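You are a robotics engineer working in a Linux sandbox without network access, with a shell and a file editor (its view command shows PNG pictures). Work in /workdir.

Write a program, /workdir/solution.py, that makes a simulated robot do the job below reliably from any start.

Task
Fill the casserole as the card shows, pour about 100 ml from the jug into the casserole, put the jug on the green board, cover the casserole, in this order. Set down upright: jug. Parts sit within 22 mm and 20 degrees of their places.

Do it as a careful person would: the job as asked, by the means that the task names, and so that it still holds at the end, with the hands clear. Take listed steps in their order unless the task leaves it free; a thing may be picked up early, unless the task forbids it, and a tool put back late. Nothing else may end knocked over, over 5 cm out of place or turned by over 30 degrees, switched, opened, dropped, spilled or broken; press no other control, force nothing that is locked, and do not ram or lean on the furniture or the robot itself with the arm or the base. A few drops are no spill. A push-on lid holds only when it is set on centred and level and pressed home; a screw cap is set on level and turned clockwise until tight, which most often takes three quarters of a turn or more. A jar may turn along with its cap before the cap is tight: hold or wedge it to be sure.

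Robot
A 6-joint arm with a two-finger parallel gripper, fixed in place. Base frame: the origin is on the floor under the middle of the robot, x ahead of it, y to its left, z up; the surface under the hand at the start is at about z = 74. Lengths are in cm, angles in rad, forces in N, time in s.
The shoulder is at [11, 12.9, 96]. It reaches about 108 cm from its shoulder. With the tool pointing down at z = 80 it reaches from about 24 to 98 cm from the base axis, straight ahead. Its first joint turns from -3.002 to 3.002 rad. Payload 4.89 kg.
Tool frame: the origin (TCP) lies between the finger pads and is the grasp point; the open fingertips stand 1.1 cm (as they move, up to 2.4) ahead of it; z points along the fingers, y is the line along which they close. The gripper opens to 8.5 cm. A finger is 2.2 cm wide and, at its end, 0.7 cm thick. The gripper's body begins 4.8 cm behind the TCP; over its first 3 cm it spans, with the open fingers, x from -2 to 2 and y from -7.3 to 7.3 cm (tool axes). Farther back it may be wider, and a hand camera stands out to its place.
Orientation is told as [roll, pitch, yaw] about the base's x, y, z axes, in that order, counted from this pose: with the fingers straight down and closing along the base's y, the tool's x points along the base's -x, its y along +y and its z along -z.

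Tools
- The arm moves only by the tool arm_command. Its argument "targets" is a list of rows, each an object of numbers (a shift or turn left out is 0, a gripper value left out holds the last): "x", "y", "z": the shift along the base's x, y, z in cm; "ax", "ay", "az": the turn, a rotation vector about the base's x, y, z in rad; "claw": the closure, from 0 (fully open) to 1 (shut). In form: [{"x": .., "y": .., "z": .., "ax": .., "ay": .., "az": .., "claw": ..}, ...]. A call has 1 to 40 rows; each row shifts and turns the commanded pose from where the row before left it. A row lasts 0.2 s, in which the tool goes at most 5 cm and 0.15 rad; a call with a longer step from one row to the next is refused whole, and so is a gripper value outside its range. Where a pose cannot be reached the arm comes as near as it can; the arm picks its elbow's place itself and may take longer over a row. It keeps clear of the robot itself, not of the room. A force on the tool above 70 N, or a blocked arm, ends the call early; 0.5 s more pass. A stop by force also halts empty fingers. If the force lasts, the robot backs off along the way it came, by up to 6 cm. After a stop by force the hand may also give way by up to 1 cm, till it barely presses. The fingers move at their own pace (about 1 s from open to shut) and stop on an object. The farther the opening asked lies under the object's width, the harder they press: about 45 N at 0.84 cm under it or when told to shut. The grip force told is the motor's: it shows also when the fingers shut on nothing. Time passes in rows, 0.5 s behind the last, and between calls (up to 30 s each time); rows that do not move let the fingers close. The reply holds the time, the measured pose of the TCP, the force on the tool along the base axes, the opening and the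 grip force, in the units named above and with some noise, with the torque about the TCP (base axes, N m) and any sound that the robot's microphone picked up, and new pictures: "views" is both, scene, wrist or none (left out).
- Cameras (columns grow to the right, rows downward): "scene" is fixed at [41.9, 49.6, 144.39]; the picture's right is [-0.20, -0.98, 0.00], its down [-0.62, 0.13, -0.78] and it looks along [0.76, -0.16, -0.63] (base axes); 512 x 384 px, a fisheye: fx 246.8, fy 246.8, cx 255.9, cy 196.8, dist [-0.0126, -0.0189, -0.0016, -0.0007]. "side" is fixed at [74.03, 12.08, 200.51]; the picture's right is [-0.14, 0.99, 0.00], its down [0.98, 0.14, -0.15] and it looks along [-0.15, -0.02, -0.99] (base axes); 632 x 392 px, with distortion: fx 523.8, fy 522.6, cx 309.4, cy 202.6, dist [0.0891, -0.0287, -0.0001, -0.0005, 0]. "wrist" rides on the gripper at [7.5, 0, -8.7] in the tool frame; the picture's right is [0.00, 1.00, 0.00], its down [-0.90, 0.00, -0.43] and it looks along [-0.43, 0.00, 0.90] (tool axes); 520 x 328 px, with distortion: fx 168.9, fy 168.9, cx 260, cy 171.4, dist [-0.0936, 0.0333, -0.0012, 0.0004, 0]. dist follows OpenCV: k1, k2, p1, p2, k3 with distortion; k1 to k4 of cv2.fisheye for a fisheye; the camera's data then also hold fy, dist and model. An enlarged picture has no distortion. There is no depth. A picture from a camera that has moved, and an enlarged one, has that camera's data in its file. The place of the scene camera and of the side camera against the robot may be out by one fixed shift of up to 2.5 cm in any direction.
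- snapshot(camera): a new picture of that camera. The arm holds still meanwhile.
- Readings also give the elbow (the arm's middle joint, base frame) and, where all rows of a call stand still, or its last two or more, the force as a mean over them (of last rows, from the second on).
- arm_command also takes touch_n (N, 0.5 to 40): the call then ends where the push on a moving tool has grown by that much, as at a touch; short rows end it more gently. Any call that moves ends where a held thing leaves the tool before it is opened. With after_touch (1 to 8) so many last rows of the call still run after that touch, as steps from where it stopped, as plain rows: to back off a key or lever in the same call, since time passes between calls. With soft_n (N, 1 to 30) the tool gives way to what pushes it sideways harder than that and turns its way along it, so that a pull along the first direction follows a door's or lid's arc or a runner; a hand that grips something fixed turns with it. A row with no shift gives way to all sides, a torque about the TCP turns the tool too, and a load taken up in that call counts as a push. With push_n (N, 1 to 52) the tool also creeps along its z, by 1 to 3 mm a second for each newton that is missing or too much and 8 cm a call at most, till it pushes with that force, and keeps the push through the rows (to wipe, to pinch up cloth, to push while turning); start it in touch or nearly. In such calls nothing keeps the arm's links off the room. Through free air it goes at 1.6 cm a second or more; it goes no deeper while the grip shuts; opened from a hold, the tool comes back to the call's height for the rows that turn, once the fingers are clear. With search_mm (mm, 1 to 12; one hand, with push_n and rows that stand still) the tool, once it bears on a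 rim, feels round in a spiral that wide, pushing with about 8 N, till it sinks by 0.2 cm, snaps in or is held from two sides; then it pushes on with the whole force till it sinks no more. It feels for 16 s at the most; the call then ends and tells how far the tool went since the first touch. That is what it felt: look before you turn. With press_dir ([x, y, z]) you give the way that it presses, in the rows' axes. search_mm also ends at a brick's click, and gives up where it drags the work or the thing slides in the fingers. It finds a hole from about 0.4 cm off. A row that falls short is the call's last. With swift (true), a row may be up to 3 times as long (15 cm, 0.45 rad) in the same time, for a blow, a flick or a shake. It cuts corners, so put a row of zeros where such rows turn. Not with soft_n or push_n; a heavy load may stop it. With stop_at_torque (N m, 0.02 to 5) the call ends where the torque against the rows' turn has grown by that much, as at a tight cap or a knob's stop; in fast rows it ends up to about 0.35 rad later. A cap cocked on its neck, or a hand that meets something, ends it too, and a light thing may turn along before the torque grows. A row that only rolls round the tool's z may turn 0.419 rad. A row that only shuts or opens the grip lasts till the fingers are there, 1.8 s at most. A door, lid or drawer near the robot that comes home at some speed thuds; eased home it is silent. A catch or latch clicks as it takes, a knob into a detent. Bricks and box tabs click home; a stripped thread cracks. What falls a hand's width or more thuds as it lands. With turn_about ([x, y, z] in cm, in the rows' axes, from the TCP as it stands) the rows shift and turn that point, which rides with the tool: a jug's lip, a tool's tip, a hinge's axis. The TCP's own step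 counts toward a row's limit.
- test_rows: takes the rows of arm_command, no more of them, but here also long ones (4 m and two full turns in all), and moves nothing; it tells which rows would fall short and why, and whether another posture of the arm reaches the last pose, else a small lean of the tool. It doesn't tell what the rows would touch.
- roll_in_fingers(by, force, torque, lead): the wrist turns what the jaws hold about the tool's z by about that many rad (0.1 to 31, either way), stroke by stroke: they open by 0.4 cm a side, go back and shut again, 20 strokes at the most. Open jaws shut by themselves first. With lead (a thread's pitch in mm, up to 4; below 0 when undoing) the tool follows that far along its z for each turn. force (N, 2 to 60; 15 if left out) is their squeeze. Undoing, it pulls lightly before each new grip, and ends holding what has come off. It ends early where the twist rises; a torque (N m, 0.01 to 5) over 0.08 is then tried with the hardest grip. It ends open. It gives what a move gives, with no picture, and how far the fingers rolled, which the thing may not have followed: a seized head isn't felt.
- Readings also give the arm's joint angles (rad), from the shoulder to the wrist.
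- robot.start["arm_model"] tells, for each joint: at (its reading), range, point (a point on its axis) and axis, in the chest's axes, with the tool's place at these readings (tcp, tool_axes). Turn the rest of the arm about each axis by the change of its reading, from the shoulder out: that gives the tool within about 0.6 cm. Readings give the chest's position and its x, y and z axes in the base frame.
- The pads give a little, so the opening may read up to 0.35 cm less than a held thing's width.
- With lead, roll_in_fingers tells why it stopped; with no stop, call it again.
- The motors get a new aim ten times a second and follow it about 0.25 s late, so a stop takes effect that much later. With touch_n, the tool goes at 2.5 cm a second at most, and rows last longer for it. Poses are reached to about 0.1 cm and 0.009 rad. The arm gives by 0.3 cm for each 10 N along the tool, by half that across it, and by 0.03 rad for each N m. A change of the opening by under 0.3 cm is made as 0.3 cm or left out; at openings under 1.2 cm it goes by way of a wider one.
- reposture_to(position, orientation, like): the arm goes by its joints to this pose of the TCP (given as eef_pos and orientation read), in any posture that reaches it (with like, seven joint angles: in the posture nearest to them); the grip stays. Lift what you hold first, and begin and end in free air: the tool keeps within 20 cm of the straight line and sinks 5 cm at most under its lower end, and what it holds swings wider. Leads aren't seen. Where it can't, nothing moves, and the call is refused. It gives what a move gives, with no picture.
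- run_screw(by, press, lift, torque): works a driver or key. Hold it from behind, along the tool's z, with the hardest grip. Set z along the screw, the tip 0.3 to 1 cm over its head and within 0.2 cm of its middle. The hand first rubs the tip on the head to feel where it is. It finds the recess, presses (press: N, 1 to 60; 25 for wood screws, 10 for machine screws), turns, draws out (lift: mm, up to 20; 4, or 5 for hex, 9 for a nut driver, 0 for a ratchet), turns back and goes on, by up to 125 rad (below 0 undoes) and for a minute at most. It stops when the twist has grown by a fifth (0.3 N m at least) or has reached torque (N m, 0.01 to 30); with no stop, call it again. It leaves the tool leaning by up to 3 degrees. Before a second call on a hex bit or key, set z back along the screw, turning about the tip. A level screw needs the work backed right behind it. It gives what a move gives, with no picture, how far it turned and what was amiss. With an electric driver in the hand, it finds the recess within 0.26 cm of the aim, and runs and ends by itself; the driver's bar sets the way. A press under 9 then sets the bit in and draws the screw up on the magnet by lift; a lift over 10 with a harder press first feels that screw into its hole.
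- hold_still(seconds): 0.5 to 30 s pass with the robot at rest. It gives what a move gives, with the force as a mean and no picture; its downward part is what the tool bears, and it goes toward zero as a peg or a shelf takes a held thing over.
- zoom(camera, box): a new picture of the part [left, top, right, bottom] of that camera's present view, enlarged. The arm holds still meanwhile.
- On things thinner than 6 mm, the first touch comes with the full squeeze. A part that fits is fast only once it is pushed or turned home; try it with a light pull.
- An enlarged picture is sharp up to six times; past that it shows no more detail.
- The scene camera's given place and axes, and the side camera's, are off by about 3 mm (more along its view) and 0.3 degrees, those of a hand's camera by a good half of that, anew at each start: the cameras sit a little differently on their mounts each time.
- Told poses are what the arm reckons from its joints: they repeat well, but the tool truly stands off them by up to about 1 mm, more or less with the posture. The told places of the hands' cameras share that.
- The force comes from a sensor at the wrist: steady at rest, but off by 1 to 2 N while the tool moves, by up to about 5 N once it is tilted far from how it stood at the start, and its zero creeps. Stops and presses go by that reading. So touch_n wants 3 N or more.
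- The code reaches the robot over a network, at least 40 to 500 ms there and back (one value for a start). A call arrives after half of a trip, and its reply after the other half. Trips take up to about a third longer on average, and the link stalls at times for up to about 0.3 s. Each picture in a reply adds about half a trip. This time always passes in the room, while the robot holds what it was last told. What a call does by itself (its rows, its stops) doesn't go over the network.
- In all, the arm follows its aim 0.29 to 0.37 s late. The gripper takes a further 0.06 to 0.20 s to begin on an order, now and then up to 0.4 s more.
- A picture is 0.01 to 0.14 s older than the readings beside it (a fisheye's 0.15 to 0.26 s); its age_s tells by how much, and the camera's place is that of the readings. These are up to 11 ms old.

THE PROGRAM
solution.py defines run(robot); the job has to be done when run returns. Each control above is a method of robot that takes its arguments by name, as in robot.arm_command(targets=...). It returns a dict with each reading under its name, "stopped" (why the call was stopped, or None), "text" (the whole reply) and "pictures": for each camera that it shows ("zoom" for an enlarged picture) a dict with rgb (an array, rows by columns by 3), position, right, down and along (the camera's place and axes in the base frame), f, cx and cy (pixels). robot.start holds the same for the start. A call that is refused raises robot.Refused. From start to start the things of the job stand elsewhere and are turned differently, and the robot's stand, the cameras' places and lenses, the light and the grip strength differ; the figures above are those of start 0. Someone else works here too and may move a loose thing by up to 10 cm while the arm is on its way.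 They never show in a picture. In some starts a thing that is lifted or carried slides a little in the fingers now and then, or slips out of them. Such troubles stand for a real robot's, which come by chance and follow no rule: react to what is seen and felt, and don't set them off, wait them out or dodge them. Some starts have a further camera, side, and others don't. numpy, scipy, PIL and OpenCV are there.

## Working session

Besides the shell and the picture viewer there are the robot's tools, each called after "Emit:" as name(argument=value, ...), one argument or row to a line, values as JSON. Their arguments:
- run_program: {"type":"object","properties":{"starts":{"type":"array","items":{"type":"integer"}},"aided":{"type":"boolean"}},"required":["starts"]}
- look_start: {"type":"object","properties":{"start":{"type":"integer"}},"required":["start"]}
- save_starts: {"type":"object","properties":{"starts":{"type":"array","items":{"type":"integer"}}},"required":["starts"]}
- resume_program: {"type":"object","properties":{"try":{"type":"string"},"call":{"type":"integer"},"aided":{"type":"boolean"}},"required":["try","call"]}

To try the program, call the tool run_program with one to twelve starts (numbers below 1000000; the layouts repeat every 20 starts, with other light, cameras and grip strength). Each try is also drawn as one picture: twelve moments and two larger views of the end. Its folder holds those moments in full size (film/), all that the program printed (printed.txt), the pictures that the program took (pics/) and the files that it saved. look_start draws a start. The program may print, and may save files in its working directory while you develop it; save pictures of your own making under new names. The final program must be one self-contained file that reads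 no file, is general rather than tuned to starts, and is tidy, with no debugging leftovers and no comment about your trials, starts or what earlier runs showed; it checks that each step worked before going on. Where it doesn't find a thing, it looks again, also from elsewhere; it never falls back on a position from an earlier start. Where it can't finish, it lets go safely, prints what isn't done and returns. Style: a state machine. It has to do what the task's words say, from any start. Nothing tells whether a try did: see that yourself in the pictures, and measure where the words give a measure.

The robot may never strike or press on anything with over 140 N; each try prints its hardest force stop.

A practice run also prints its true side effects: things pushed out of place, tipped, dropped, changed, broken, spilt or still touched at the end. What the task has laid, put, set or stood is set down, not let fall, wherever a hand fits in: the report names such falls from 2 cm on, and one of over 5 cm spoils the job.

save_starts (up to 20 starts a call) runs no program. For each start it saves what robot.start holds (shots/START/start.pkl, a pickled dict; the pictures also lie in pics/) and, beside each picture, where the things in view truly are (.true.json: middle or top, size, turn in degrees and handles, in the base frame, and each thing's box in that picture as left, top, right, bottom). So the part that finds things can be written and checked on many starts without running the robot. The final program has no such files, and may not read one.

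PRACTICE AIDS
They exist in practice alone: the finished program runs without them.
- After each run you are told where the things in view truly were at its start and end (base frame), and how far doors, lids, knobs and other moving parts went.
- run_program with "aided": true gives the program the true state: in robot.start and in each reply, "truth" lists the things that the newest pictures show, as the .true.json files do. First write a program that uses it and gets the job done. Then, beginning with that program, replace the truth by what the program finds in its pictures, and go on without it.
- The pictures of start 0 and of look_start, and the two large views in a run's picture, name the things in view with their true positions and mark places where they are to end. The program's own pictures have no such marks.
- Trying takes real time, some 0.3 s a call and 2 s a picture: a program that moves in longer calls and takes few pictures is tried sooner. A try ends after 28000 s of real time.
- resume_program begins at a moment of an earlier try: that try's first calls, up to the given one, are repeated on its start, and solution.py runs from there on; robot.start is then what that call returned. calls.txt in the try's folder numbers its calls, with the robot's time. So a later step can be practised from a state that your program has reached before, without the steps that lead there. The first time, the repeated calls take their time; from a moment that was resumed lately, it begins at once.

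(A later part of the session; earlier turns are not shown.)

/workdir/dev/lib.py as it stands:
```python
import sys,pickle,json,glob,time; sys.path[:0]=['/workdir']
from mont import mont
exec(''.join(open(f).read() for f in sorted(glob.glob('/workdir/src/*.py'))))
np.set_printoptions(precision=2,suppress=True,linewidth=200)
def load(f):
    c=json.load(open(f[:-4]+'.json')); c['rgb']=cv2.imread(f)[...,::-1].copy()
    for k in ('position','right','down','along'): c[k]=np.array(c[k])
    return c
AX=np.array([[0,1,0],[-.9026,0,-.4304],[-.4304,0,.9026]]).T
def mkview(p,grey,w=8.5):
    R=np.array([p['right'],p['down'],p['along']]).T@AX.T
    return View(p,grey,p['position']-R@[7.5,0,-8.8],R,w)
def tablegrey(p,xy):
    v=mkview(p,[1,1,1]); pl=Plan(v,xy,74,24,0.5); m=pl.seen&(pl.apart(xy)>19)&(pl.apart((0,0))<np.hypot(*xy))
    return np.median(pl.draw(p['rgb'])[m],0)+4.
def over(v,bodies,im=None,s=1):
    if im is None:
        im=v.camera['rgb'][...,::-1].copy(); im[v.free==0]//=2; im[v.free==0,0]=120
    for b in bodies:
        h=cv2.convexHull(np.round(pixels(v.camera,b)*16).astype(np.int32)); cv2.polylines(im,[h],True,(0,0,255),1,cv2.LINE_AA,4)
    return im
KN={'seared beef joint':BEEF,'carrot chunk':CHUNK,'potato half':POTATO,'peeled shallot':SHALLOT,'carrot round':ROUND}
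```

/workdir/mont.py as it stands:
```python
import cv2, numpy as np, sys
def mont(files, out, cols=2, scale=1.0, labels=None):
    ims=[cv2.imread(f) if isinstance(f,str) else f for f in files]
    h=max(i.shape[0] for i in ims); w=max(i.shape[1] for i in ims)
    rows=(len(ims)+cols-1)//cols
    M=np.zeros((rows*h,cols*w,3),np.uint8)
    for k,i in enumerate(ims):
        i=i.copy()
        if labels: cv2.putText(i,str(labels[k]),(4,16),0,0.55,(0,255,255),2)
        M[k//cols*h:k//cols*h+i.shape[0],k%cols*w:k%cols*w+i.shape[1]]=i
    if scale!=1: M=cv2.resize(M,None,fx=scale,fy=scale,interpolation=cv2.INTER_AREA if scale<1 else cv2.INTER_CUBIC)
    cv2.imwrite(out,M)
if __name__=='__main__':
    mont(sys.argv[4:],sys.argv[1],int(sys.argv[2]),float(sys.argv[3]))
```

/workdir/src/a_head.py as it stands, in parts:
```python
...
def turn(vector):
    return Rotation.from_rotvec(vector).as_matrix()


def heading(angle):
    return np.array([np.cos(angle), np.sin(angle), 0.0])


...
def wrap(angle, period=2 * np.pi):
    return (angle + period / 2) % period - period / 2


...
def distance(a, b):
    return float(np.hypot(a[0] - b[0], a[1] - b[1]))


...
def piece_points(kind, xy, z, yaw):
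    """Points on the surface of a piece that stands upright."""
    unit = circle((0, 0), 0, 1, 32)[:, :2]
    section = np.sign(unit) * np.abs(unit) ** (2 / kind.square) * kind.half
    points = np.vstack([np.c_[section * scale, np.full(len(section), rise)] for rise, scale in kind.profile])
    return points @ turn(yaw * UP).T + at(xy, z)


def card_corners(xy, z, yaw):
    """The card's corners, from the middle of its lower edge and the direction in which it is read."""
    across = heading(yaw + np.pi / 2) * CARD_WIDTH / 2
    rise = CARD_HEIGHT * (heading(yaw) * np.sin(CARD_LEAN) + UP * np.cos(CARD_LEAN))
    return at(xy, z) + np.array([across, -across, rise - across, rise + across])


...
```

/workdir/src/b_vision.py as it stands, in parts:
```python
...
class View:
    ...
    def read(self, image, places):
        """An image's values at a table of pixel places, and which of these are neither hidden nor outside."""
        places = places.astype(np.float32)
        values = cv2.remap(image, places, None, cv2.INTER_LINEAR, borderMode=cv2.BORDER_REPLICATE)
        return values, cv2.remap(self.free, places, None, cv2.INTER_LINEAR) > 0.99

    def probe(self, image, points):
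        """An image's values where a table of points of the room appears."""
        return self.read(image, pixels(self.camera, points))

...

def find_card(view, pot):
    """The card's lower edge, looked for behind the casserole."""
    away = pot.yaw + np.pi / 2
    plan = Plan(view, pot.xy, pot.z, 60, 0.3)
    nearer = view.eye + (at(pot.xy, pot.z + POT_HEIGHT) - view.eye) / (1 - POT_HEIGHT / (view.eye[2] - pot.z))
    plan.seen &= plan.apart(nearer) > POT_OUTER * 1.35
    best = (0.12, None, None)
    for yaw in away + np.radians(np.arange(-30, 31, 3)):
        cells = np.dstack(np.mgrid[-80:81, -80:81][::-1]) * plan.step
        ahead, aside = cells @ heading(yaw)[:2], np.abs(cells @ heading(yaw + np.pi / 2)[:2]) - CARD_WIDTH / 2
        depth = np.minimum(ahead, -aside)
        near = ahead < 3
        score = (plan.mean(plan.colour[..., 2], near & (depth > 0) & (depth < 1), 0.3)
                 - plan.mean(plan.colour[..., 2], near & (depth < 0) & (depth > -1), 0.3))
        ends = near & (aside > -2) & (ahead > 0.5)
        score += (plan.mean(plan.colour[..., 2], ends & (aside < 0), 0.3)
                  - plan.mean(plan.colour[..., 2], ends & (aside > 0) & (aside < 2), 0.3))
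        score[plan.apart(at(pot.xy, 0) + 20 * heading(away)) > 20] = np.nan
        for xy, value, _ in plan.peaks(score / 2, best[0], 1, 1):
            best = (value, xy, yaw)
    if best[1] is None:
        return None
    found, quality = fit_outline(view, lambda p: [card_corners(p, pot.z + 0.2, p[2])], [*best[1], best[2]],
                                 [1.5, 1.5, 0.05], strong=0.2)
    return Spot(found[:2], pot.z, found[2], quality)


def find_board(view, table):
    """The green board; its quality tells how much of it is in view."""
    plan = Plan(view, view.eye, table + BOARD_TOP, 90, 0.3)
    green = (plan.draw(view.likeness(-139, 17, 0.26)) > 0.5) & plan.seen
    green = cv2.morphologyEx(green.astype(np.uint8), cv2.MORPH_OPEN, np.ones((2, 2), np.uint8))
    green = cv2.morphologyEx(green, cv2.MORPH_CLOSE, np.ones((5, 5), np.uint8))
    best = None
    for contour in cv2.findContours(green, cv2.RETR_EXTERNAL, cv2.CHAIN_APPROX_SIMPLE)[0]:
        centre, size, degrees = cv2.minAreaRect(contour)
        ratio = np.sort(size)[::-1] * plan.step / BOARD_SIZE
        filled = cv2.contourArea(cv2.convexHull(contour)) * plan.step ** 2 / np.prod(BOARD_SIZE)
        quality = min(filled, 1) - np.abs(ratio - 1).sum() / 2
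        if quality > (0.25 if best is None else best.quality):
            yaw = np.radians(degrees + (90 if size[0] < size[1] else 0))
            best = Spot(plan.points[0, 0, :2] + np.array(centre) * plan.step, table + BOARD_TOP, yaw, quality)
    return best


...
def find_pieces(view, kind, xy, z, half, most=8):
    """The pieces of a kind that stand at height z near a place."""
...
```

View /workdir/start0/pics/000_scene.png

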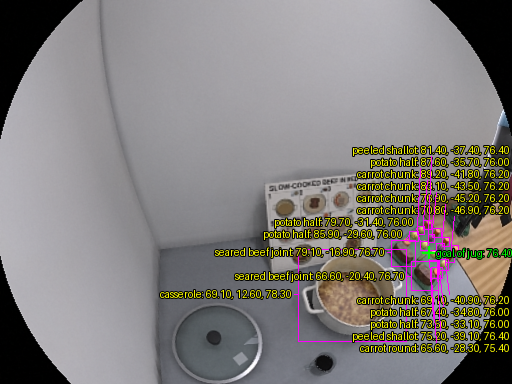

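```bash
cd /workdir && cat > dev/t6.py <<'E'
exec(open('dev/lib.py').read())
ims=[]
for i in range(10):
    d=pickle.load(open(f'runs/004_start{i}/data.pkl','rb')); pot=[t for t in d['truth'] if t['name']=='casserole'][0]; c=np.array(pot['centre'][:2])
    k=min(('survey0','survey1','survey2'),key=lambda k:distance(d[k]['position'],c))
    ims.append(d[k]['rgb'][...,::-1])
mont(ims[:9],'v/a.png',3,1)
mont([f'shots/{i}/pics/000_wrist.png' for i in range(20)],'v/b.png',4,0.75,labels=list(range(20)))
E
python dev/t6.py; ls shots/0/pics
```

```text
000_scene.json
000_scene.png
000_scene.true.json
000_side.json
000_side.png
000_side.true.json
000_wrist.json
000_wrist.png
000_wrist.true.json
```

View /workdir/v/a.png

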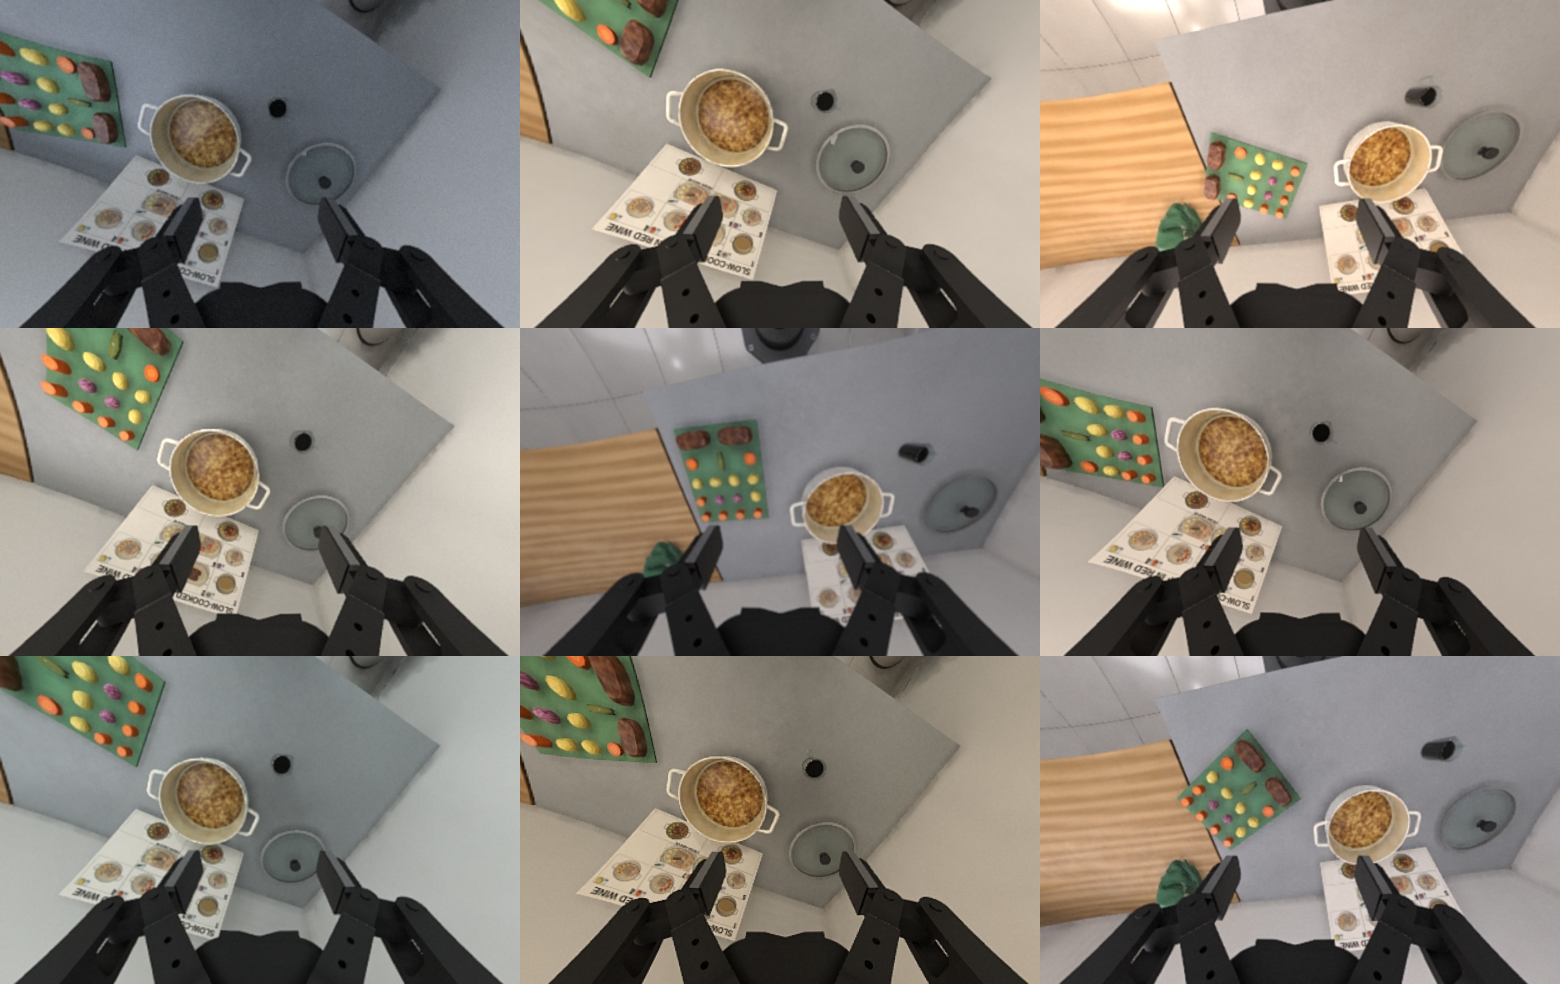

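View /workdir/v/b.png

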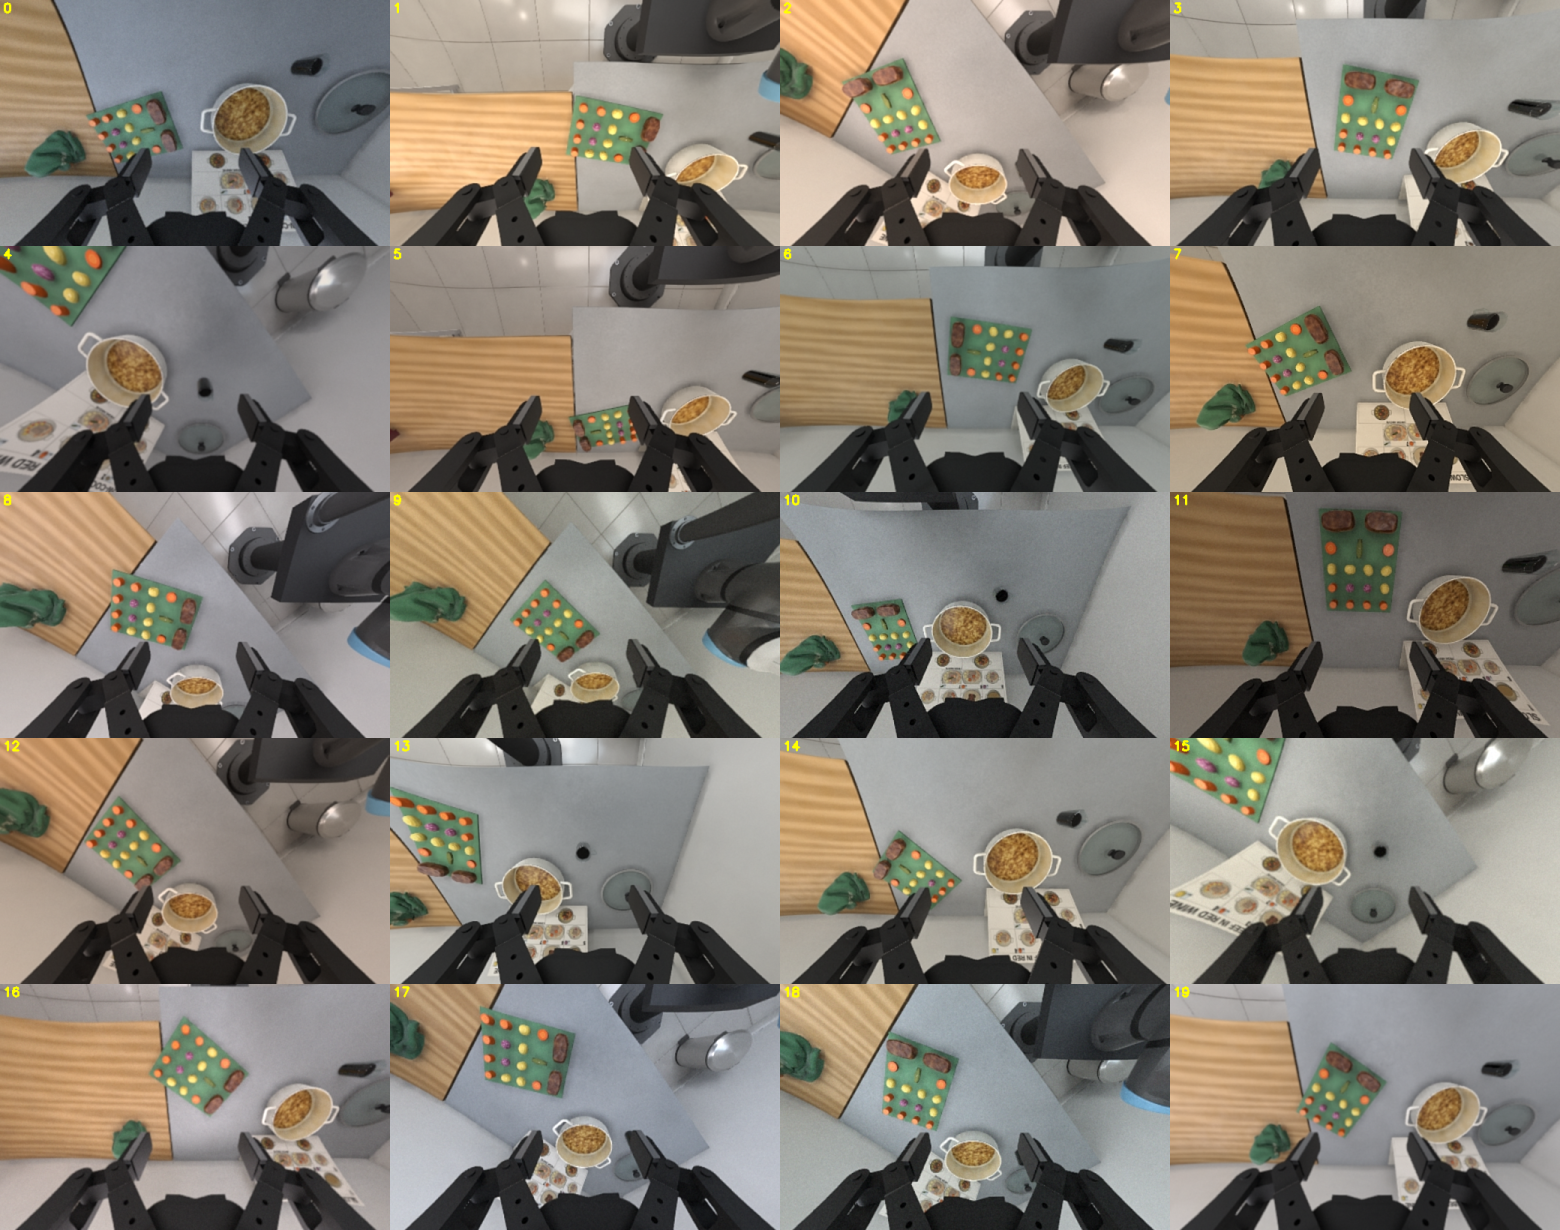

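```bash
cd /workdir && cat dev/e2.py 2>/dev/null | head -40; cat > dev/t6.py <<'E'
exec(open('dev/lib.py').read())
ims=[]
for i in (0,2,4,7):
    d=pickle.load(open(f'runs/004_start{i}/data.pkl','rb'))
    for k in ('pot','card','board'):
        ims.append(d[k]['rgb'][...,::-1]); print(i,k,d[k]['position'],d[k]['along'],d[k]['f'],d[k]['rgb'].shape)
mont(ims,'v/a.png',3,0.8)
E
python dev/t6.py
```

```text
def run(robot):
    a=Arm(robot); T=robot.start['truth']
    T={(t['name'],tuple(t['centre'])):t for t in T}
    data={}
    az0=np.arctan2(a.p[1],a.p[0])
    azs=[-0.95,-0.25,0.45]
    if az0>-0.25: azs=azs[::-1]
    for i,az in enumerate(azs):
        r=a.go([62*np.cos(az),62*np.sin(az),120],down(az),views='wrist'); data['survey%d'%i]=r['pictures']['wrist']
        for t in r['truth']: T[(t['name'],tuple(t['centre']))]=t
    cam=r['pictures']['wrist']; off=a.R.T@(cam['position']-a.p); ax=a.R.T@np.array([cam['right'],cam['down'],cam['along']]).T
    print(off,ax)
    def zat(P,half):
        c=dict(cam); c['position']=a.p+a.R@off; c['right'],c['down'],c['along']=(a.R@ax).T
        u=project(c,P); return a.zoom([u[0]-half,u[1]-half*.63,u[0]+half,u[1]+half*.63])
    pot=[t for t in T.values() if t['name']=='casserole'][0]
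    c=np.array(pot['centre']); y=np.radians(pot['yaw']+90); f=np.array([np.cos(y),np.sin(y),0]); l=np.array([-f[1],f[0],0])
    a.go(np.r_[c[:2],106]+0*f,down(y)); data['pot']=zat(c,140)
    a.go(np.r_[c[:2],104]+6*f-4*l,down(y,-0.45)); data['card']=zat(c+21*f-8*l,62)
    b=np.mean([t['centre'] for t in T.values() if t['name']!='casserole'],0); y=np.arctan2(b[1],b[0]); f=np.array([np.cos(y),np.sin(y),0])
    a.go([a.p[0]-8*f[0],a.p[1]-8*f[1],110],down(y))
    a.go(np.r_[b[:2],106]+2*f,down(y)); data['board']=zat(b,140)
    data['truth']=list(T.values())
    pickle.dump(data,open('data.pkl','wb'))
0 pot [ 61.68  13.04 114.8 ] [ 0.43 -0.03 -0.9 ] 293.7 (327, 520, 3)
0 card [ 64.34   8.79 108.63] [ 0.78 -0.04 -0.63] 686.1 (327, 520, 3)
0 board [ 71.73 -32.8  114.79] [ 0.39 -0.18 -0.9 ] 293.9 (327, 520, 3)
2 pot [ 60.62 -39.93 114.86] [ 0.31 -0.29 -0.9 ] 293.7 (327, 520, 3)
2 card [ 59.91 -44.76 108.72] [ 0.56 -0.54 -0.62] 686.1 (327, 520, 3)
2 board [ 37.13 -71.22 114.98] [ 0.19 -0.39 -0.9 ] 293.9 (327, 520, 3)
4 pot [ 58.41 -48.05 114.78] [ 0.29 -0.32 -0.9 ] 293.7 (327, 520, 3)
4 card [ 57.5  -52.78 108.75] [ 0.52 -0.58 -0.63] 685.1 (327, 520, 3)
4 board [ 26.76 -67.15 114.8 ] [ 0.16 -0.4  -0.9 ] 294.1 (327, 520, 3)
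7 pot [ 62.26  14.82 114.8 ] [ 0.43  0.01 -0.9 ] 293.7 (327, 520, 3)
7 card [ 65.27  10.78 108.65] [ 0.78  0.03 -0.62] 685.1 (327, 520, 3)
7 board [ 59.52 -31.64 114.73] [ 0.38 -0.2  -0.9 ] 293.9 (327, 520, 3)
```

View /workdir/v/a.png

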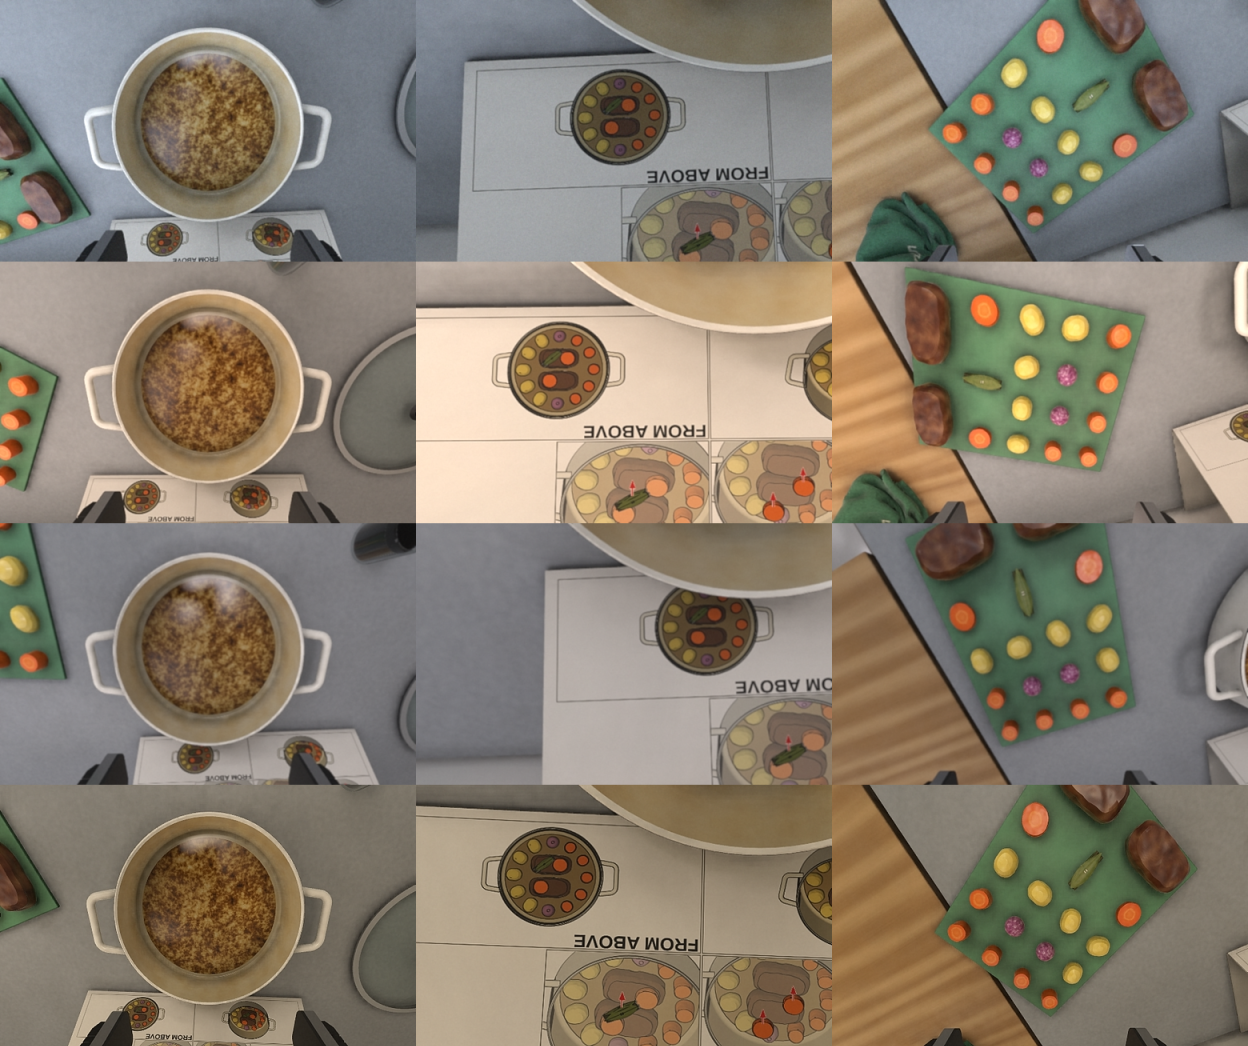

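```bash
cd /workdir && cat > dev/t6.py <<'E'
exec(open('dev/lib.py').read())
d=pickle.load(open('runs/006_start0/data.pkl','rb'))
keep=['lid','jugtop','jugnear','jugin','jugheld','pour62','tilt62','after50','after62','pour78','after72','after78']
D={t[0]:t for t in d}
mont([D[k][1]['rgb'][...,::-1] for k in keep],'v/a.png',3,0.85,labels=keep)
s=pickle.load(open('shots/0/start.pkl','rb')); print(s['arm_model']); print([k for k in s])
E
python dev/t6.py
```

```text
{'at': [-0.36949, 0.07313, 0.0, 1.53188, 1.60431, 1.57045, -0.37088], 'range': [[-2.96706, 2.96706], [-1.65806, 1.95477], [0.0, 0.0], [0.03491, 2.86234], [-1.15192, 4.76475], [-2.96706, 2.96706], [-3.05433, 3.05433]], 'point': [[6.0, 0.0, 0.0], [10.98, 12.87, 0.0], [10.98, 12.87, 0.0], [9.15, -0.47, 42.39], [45.68, -14.62, 41.05], [50.27, -2.77, 41.05], [59.59, -6.38, 31.05]], 'axis': [[0.0, 0.0, 1.0], [0.3612, 0.9325, 0.0], [0.0, 0.0, 0.0], [0.3612, 0.9325, 0.0], [-0.3612, -0.9325, 0.0], [-0.9325, 0.3612, 0.0005], [-0.0004, 0.0004, -1.0]], 'slides': [False, False, False, False, False, False, False], 'tcp': [59.58, -6.37, 16.84], 'tool_axes': [[-1.0, -0.0014, 0.0004], [-0.0014, 1.0, 0.0004], [-0.0004, 0.0004, -1.0]]}
['stopped', 'text', 't', 'eef_pos', 'orientation', 'ft_force', 'moment', 'grip_width', 'gripper_force', 'joint angles', 'elbow', 'chest position', 'chest axes', 'pictures', 'arm_model']
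```

View /workdir/v/a.png

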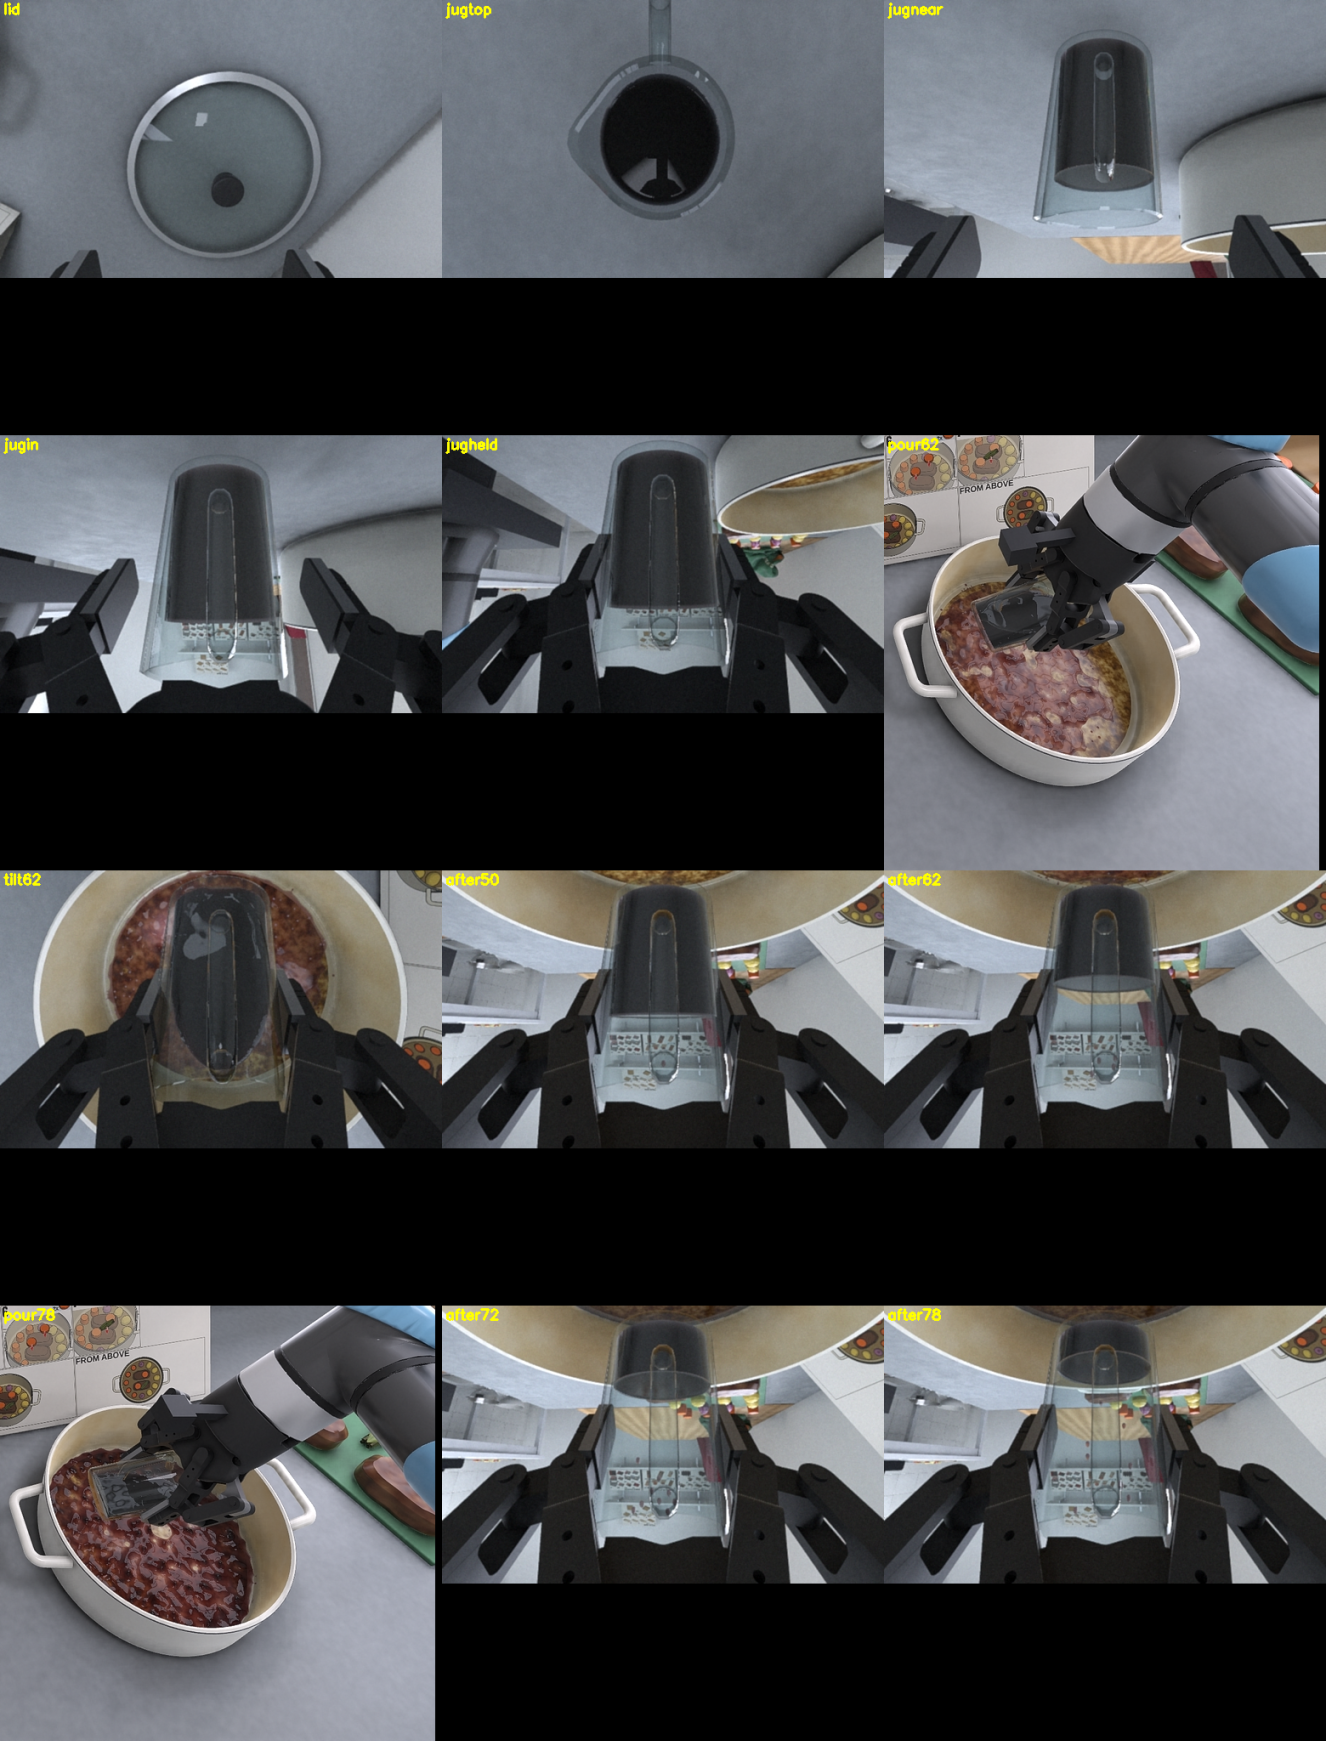

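```bash
cd /workdir && python - <<'E'
import re
s=open('src/b_vision.py').read()
a=s.index('def find_card'); b=s.index('def find_board')
s=s[:a]+'''def find_card(view, pot):
    """The middle of the card's lower edge and the direction in which it is read, looked for behind the casserole."""
    def rise(inner, outer):
        (within, seen), (beyond, seen_too) = view.probe(view.colour[..., 2], inner), view.probe(view.colour[..., 2], outer)
        at_rim = inner + (view.eye - inner) * ((pot.z + POT_HEIGHT - inner[..., 2:]) / (view.eye[2] - inner[..., 2:]))
        seen &= seen_too & (np.linalg.norm(at_rim[..., :2] - pot.xy, axis=-1) > POT_OUTER + 1)
        return (np.clip(within - beyond, -0.1, 0.25) * seen).sum(1) / np.maximum(seen.sum(1), 0.3 * seen.shape[1])

    centre, best = at(pot.xy, pot.z + 0.2), (0.06, None, None)
    gaps, span = np.arange(POT_OUTER, 36, 0.25)[:, None, None], np.arange(-26, 26.1, 0.5)[None, :, None]
    for yaw in pot.yaw + np.pi / 2 + np.radians(np.arange(-30, 31)):
        edge = centre + gaps * heading(yaw) + span * heading(yaw + np.pi / 2)
        score = rise(edge + 0.5 * heading(yaw), edge - 0.5 * heading(yaw))
        if score.max() > best[0]:
            best = (score.max(), centre + gaps[score.argmax(), 0] * heading(yaw), yaw)
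    if best[1] is None:
        return None
    _, middle, yaw = best
    left, corners = heading(yaw + np.pi / 2), card_corners(middle, centre[2], yaw)
    slope = np.linspace(0.02, 0.2, 12)[None, :, None] * (corners[3] - corners[0])
    shifts = np.arange(-22, 22.1, 0.25)[:, None, None]
    score = sum(rise(corner + slope + (shifts - 0.5 * side) * left, corner + slope + (shifts + 0.5 * side) * left)
                for corner, side in ((corners[0], 1), (corners[1], -1)))
    return Spot((middle + shifts[score.argmax(), 0] * left)[:2], pot.z, yaw, min(score.max() / 0.3, 1.0))


'''+s[b:]
open('src/b_vision.py','w').write(s)
E
cat > dev/t6.py <<'E'
exec(open('dev/lib.py').read())
ims=[]
for i in range(10):
    d=pickle.load(open(f'runs/004_start{i}/data.pkl','rb')); pot=[t for t in d['truth'] if t['name']=='casserole'][0]; c=np.array(pot['centre'][:2])
    g=tablegrey(d['pot'],c); p=Spot(c,74,np.radians(pot['yaw']),1)
    for k in ('pot',min(('survey0','survey1','survey2'),key=lambda k:distance(d[k]['position'],c))):
        t=time.time(); v=mkview(d[k],g); cd=find_card(v,p)
        print(i,k,cd and ((cd.xy-c)@turn(p.yaw*UP)[:2,:2],round(np.degrees(cd.yaw-p.yaw-np.pi/2)),round(cd.quality,2)),round(time.time()-t,1),end=' | ')
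        if cd and i in(0,2,4,5): ims.append(over(v,[card_corners(cd.xy,74.2,cd.yaw)]))
    print()
mont(ims[:8],'v/a.png',4,0.75)
for i in range(20):
    s=pickle.load(open(f'shots/{i}/start.pkl','rb')); print(i,np.array(s['eef_pos']),np.array(s['orientation']),s['chest position'],list(s['pictures']))
E
python dev/t6.py
```

```text
0 pot (array([-1.83, 16.7 ]), 2, np.float64(0.97)) 0.2 | 0 survey0 (array([-1.13, 16.71]), 3, 1.0) 0.2 | 
1 pot (array([ 1.09, 18.05]), -9, np.float64(0.83)) 0.2 | 1 survey2 (array([ 0.76, 17.6 ]), -9, 1.0) 0.2 | 
2 pot (array([ 2.46, 16.55]), 1, 1.0) 0.2 | 2 survey0 (array([ 2.25, 16.25]), 0, 1.0) 0.2 | 
3 pot (array([-2.54, 16.46]), 1, np.float64(0.93)) 0.2 | 3 survey2 (array([-1.28, 16.23]), 1, 1.0) 0.2 | 
4 pot (array([-7.33, 15.64]), 3, 1.0) 0.2 | 4 survey0 (array([-7.3 , 15.14]), 3, 1.0) 0.2 | 
5 pot (array([-5., 17.]), 0, 1.0) 0.2 | 5 survey2 (array([-5., 17.]), 0, 1.0) 0.2 | 
6 pot (array([ 2.28, 15.18]), -2, 1.0) 0.2 | 6 survey2 (array([ 2.76, 14.95]), -1, 1.0) 0.2 | 
7 pot (array([ 2.58, 15.89]), -3, 1.0) 0.2 | 7 survey0 (array([ 3.07, 15.61]), -3, 1.0) 0.2 | 
8 pot (array([-6.32, 16.29]), 2, 1.0) 0.2 | 8 survey0 (array([-5.31, 16.07]), 2, 1.0) 0.2 | 
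9 pot (array([-1.11, 16.46]), 3, 1.0) 0.2 | 9 survey0 (array([-0.88, 16.23]), 4, 1.0) 0.2 | 
0 [ 59.57  -6.34 112.85] [0. 0. 0.] [-0.01, 0.01, 95.99] ['scene', 'wrist', 'side']
1 [ 28.16 -37.83 110.85] [0. 0. 0.] [0.01, -0.01, 96.0] ['scene', 'wrist', 'side']
2 [ 26.12 -46.54 112.76] [0. 0. 0.] [-0.0, 0.0, 95.99] ['scene', 'wrist', 'side']
3 [ 45.02 -20.79 111.03] [0. 0. 0.] [-0.0, -0.01, 95.98] ['scene', 'wrist', 'side']
4 [ 52.64 -30.48 110.44] [0. 0. 0.] [0.01, 0.01, 95.99] ['scene', 'wrist', 'side']
5 [ 33.96 -42.14 113.45] [0. 0. 0.] [0.01, -0.0, 96.02] ['scene', 'wrist', 'side']
6 [ 47.33 -30.   120.29] [0. 0. 0.] [-0.01, -0.02, 96.0] ['scene', 'wrist', 'side']
7 [ 55.87  -4.52 112.38] [0. 0. 0.] [0.01, -0.0, 96.01] ['scene', 'wrist', 'side']
8 [ 11.48 -51.51 112.44] [ 0.  0. -0.] [-0.01, -0.0, 96.0] ['scene', 'wrist', 'side']
9 [  7.58 -48.64 116.94] [0. 0. 0.] [0.0, -0.01, 95.99] ['scene', 'wrist', 'side']
10 [ 43.02  19.81 119.7 ] [ 0.  0. -0.] [0.01, -0.0, 96.0] ['scene', 'wrist', 'side']
11 [ 54.65 -12.27 114.33] [0. 0. 0.] [-0.01, 0.0, 95.98] ['scene', 'wrist', 'side']
12 [ 32.54 -40.14 116.48] [0. 0. 0.] [0.01, 0.0, 96.0] ['scene', 'wrist', 'side']
13 [ 44.    40.94 116.48] [0. 0. 0.] [-0.01, -0.01, 96.0] ['scene', 'wrist', 'side']
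14 [ 55.88  -4.33 116.63] [0. 0. 0.] [-0.01, -0.02, 96.0] ['scene', 'wrist', 'side']
15 [ 57.61 -19.76 117.09] [0. 0. 0.] [0.03, -0.0, 95.99] ['scene', 'wrist', 'side']
16 [ 52.7  -19.09 120.41] [0. 0. 0.] [0.02, 0.0, 95.99] ['scene', 'wrist', 'side']
17 [ 37.57 -41.62 118.78] [-0.  0.  0.] [-0.01, 0.01, 96.01] ['scene', 'wrist', 'side']
18 [ 22.58 -43.45 115.71] [0. 0. 0.] [-0.0, 0.0, 96.01] ['scene', 'wrist', 'side']
19 [ 52.37 -19.98 117.23] [0. 0. 0.] [-0.0, -0.01, 96.0] ['scene', 'wrist', 'side']
```

View /workdir/v/a.png

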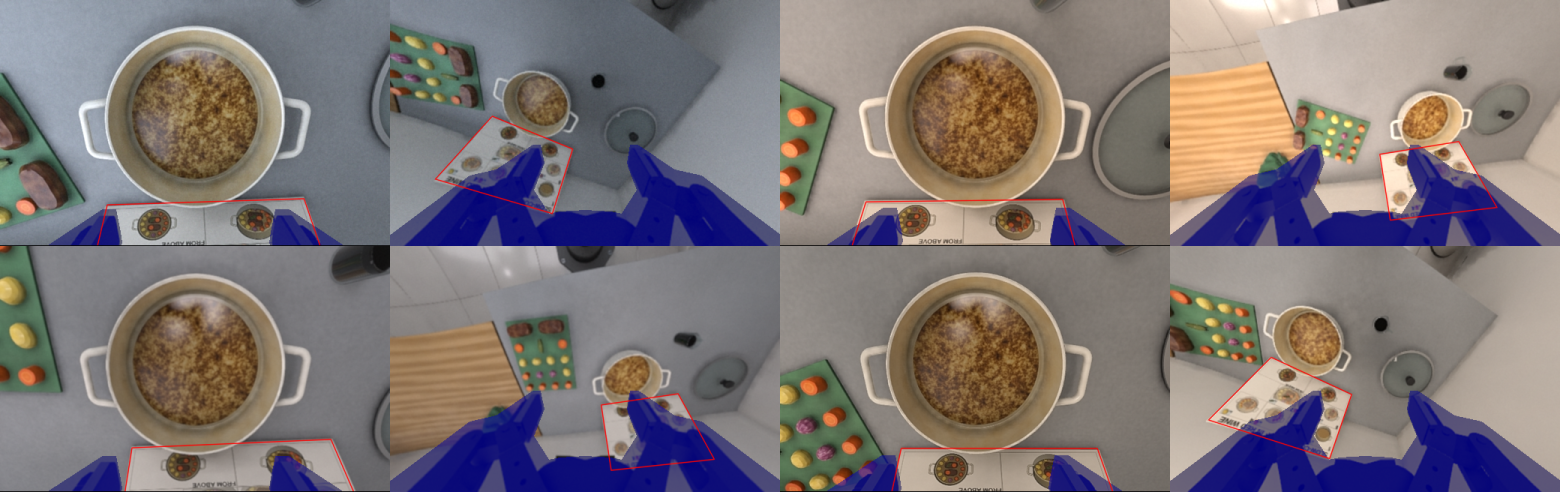

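```bash
cd /workdir && cat > dev/t7.py <<'E'
exec(open('dev/lib.py').read())
ims=[]
for i in range(10):
    d=pickle.load(open(f'runs/004_start{i}/data.pkl','rb')); pot=[t for t in d['truth'] if t['name']=='casserole'][0]; c=np.array(pot['centre'][:2])
    g=tablegrey(d['pot'],c); v=mkview(d['board'],g); b=find_board(v,74); t=time.time(); im=None; out=[]
    for kind in (BEEF,CHUNK,POTATO,SHALLOT,ROUND,HERB):
        T=[x for x in d['truth'] if KN.get(x['name']) is kind]
        F=find_pieces(v,kind,b.xy,74.8,20)
        e=[min((distance(f.xy,x['centre']),abs(np.degrees(wrap(f.yaw-np.radians(x['yaw']),np.pi)))) for x in T) for f in F] if T else [(0,0)]
        e=[x for x in e if kind is not ROUND or x[0]<5] or [(0,0)]
        out.append('%s %d q%.2f e%.2f%s'%(kind.name.split()[-1][:4],len(F),min([f.quality for f in F]+[9]),max(x[0] for x in e),' y%.0f'%max(x[1] for x in e) if kind.oriented else ''))
        im=over(v,[piece_points(kind,f.xy,f.z,f.yaw) for f in F],im)
    print(i,' | '.join(out),round(time.time()-t,1)); ims.append(im)
mont(ims[:9],'v/a.png',3,1)
E
python dev/t7.py
```

```text
0 join 1 q1.00 e0.29 y4 | chun 5 q1.00 e0.35 | half 5 q1.00 e0.22 y8 | shal 2 q1.00 e0.27 | roun 7 q1.00 e0.13 | bund 1 q1.00 e0.00 y0 1.5
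1 join 2 q1.00 e0.51 y3 | chun 6 q0.49 e21.69 | half 5 q1.00 e0.28 y85 | shal 2 q1.00 e0.23 | roun 7 q1.00 e0.36 | bund 1 q1.00 e0.00 y0 1.7
2 join 2 q1.00 e0.32 y3 | chun 6 q1.00 e13.17 | half 5 q1.00 e0.28 y10 | shal 2 q1.00 e0.14 | roun 7 q1.00 e0.38 | bund 2 q0.47 e0.00 y0 1.2
3 join 0 q9.00 e0.00 y0 | chun 6 q0.53 e19.68 | half 5 q1.00 e0.22 y12 | shal 2 q1.00 e0.06 | roun 7 q1.00 e0.12 | bund 1 q1.00 e0.00 y0 1.2
4 join 1 q1.00 e0.16 y7 | chun 7 q0.50 e21.53 | half 5 q1.00 e0.24 y7 | shal 2 q1.00 e0.24 | roun 7 q0.50 e0.29 | bund 1 q1.00 e0.00 y0 1.2
5 join 2 q1.00 e0.24 y2 | chun 5 q1.00 e19.17 | half 5 q1.00 e0.24 y8 | shal 2 q1.00 e0.14 | roun 7 q1.00 e0.16 | bund 1 q1.00 e0.00 y0 1.2
6 join 2 q1.00 e0.35 y3 | chun 7 q0.52 e22.40 | half 5 q1.00 e0.21 y83 | shal 2 q1.00 e0.10 | roun 7 q1.00 e0.18 | bund 1 q1.00 e0.00 y0 1.3
7 join 1 q1.00 e0.21 y0 | chun 7 q0.57 e21.52 | half 5 q1.00 e0.15 y8 | shal 2 q1.00 e0.08 | roun 6 q1.00 e0.14 | bund 1 q1.00 e0.00 y0 1.3
8 join 1 q1.00 e0.43 y2 | chun 5 q1.00 e0.51 | half 5 q1.00 e0.58 y80 | shal 2 q1.00 e0.50 | roun 7 q1.00 e0.40 | bund 1 q1.00 e0.00 y0 1.2
9 join 2 q1.00 e0.34 y2 | chun 7 q0.56 e21.26 | half 5 q1.00 e0.27 y12 | shal 2 q1.00 e0.37 | roun 7 q1.00 e0.23 | bund 1 q1.00 e0.00 y0 1.3
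```

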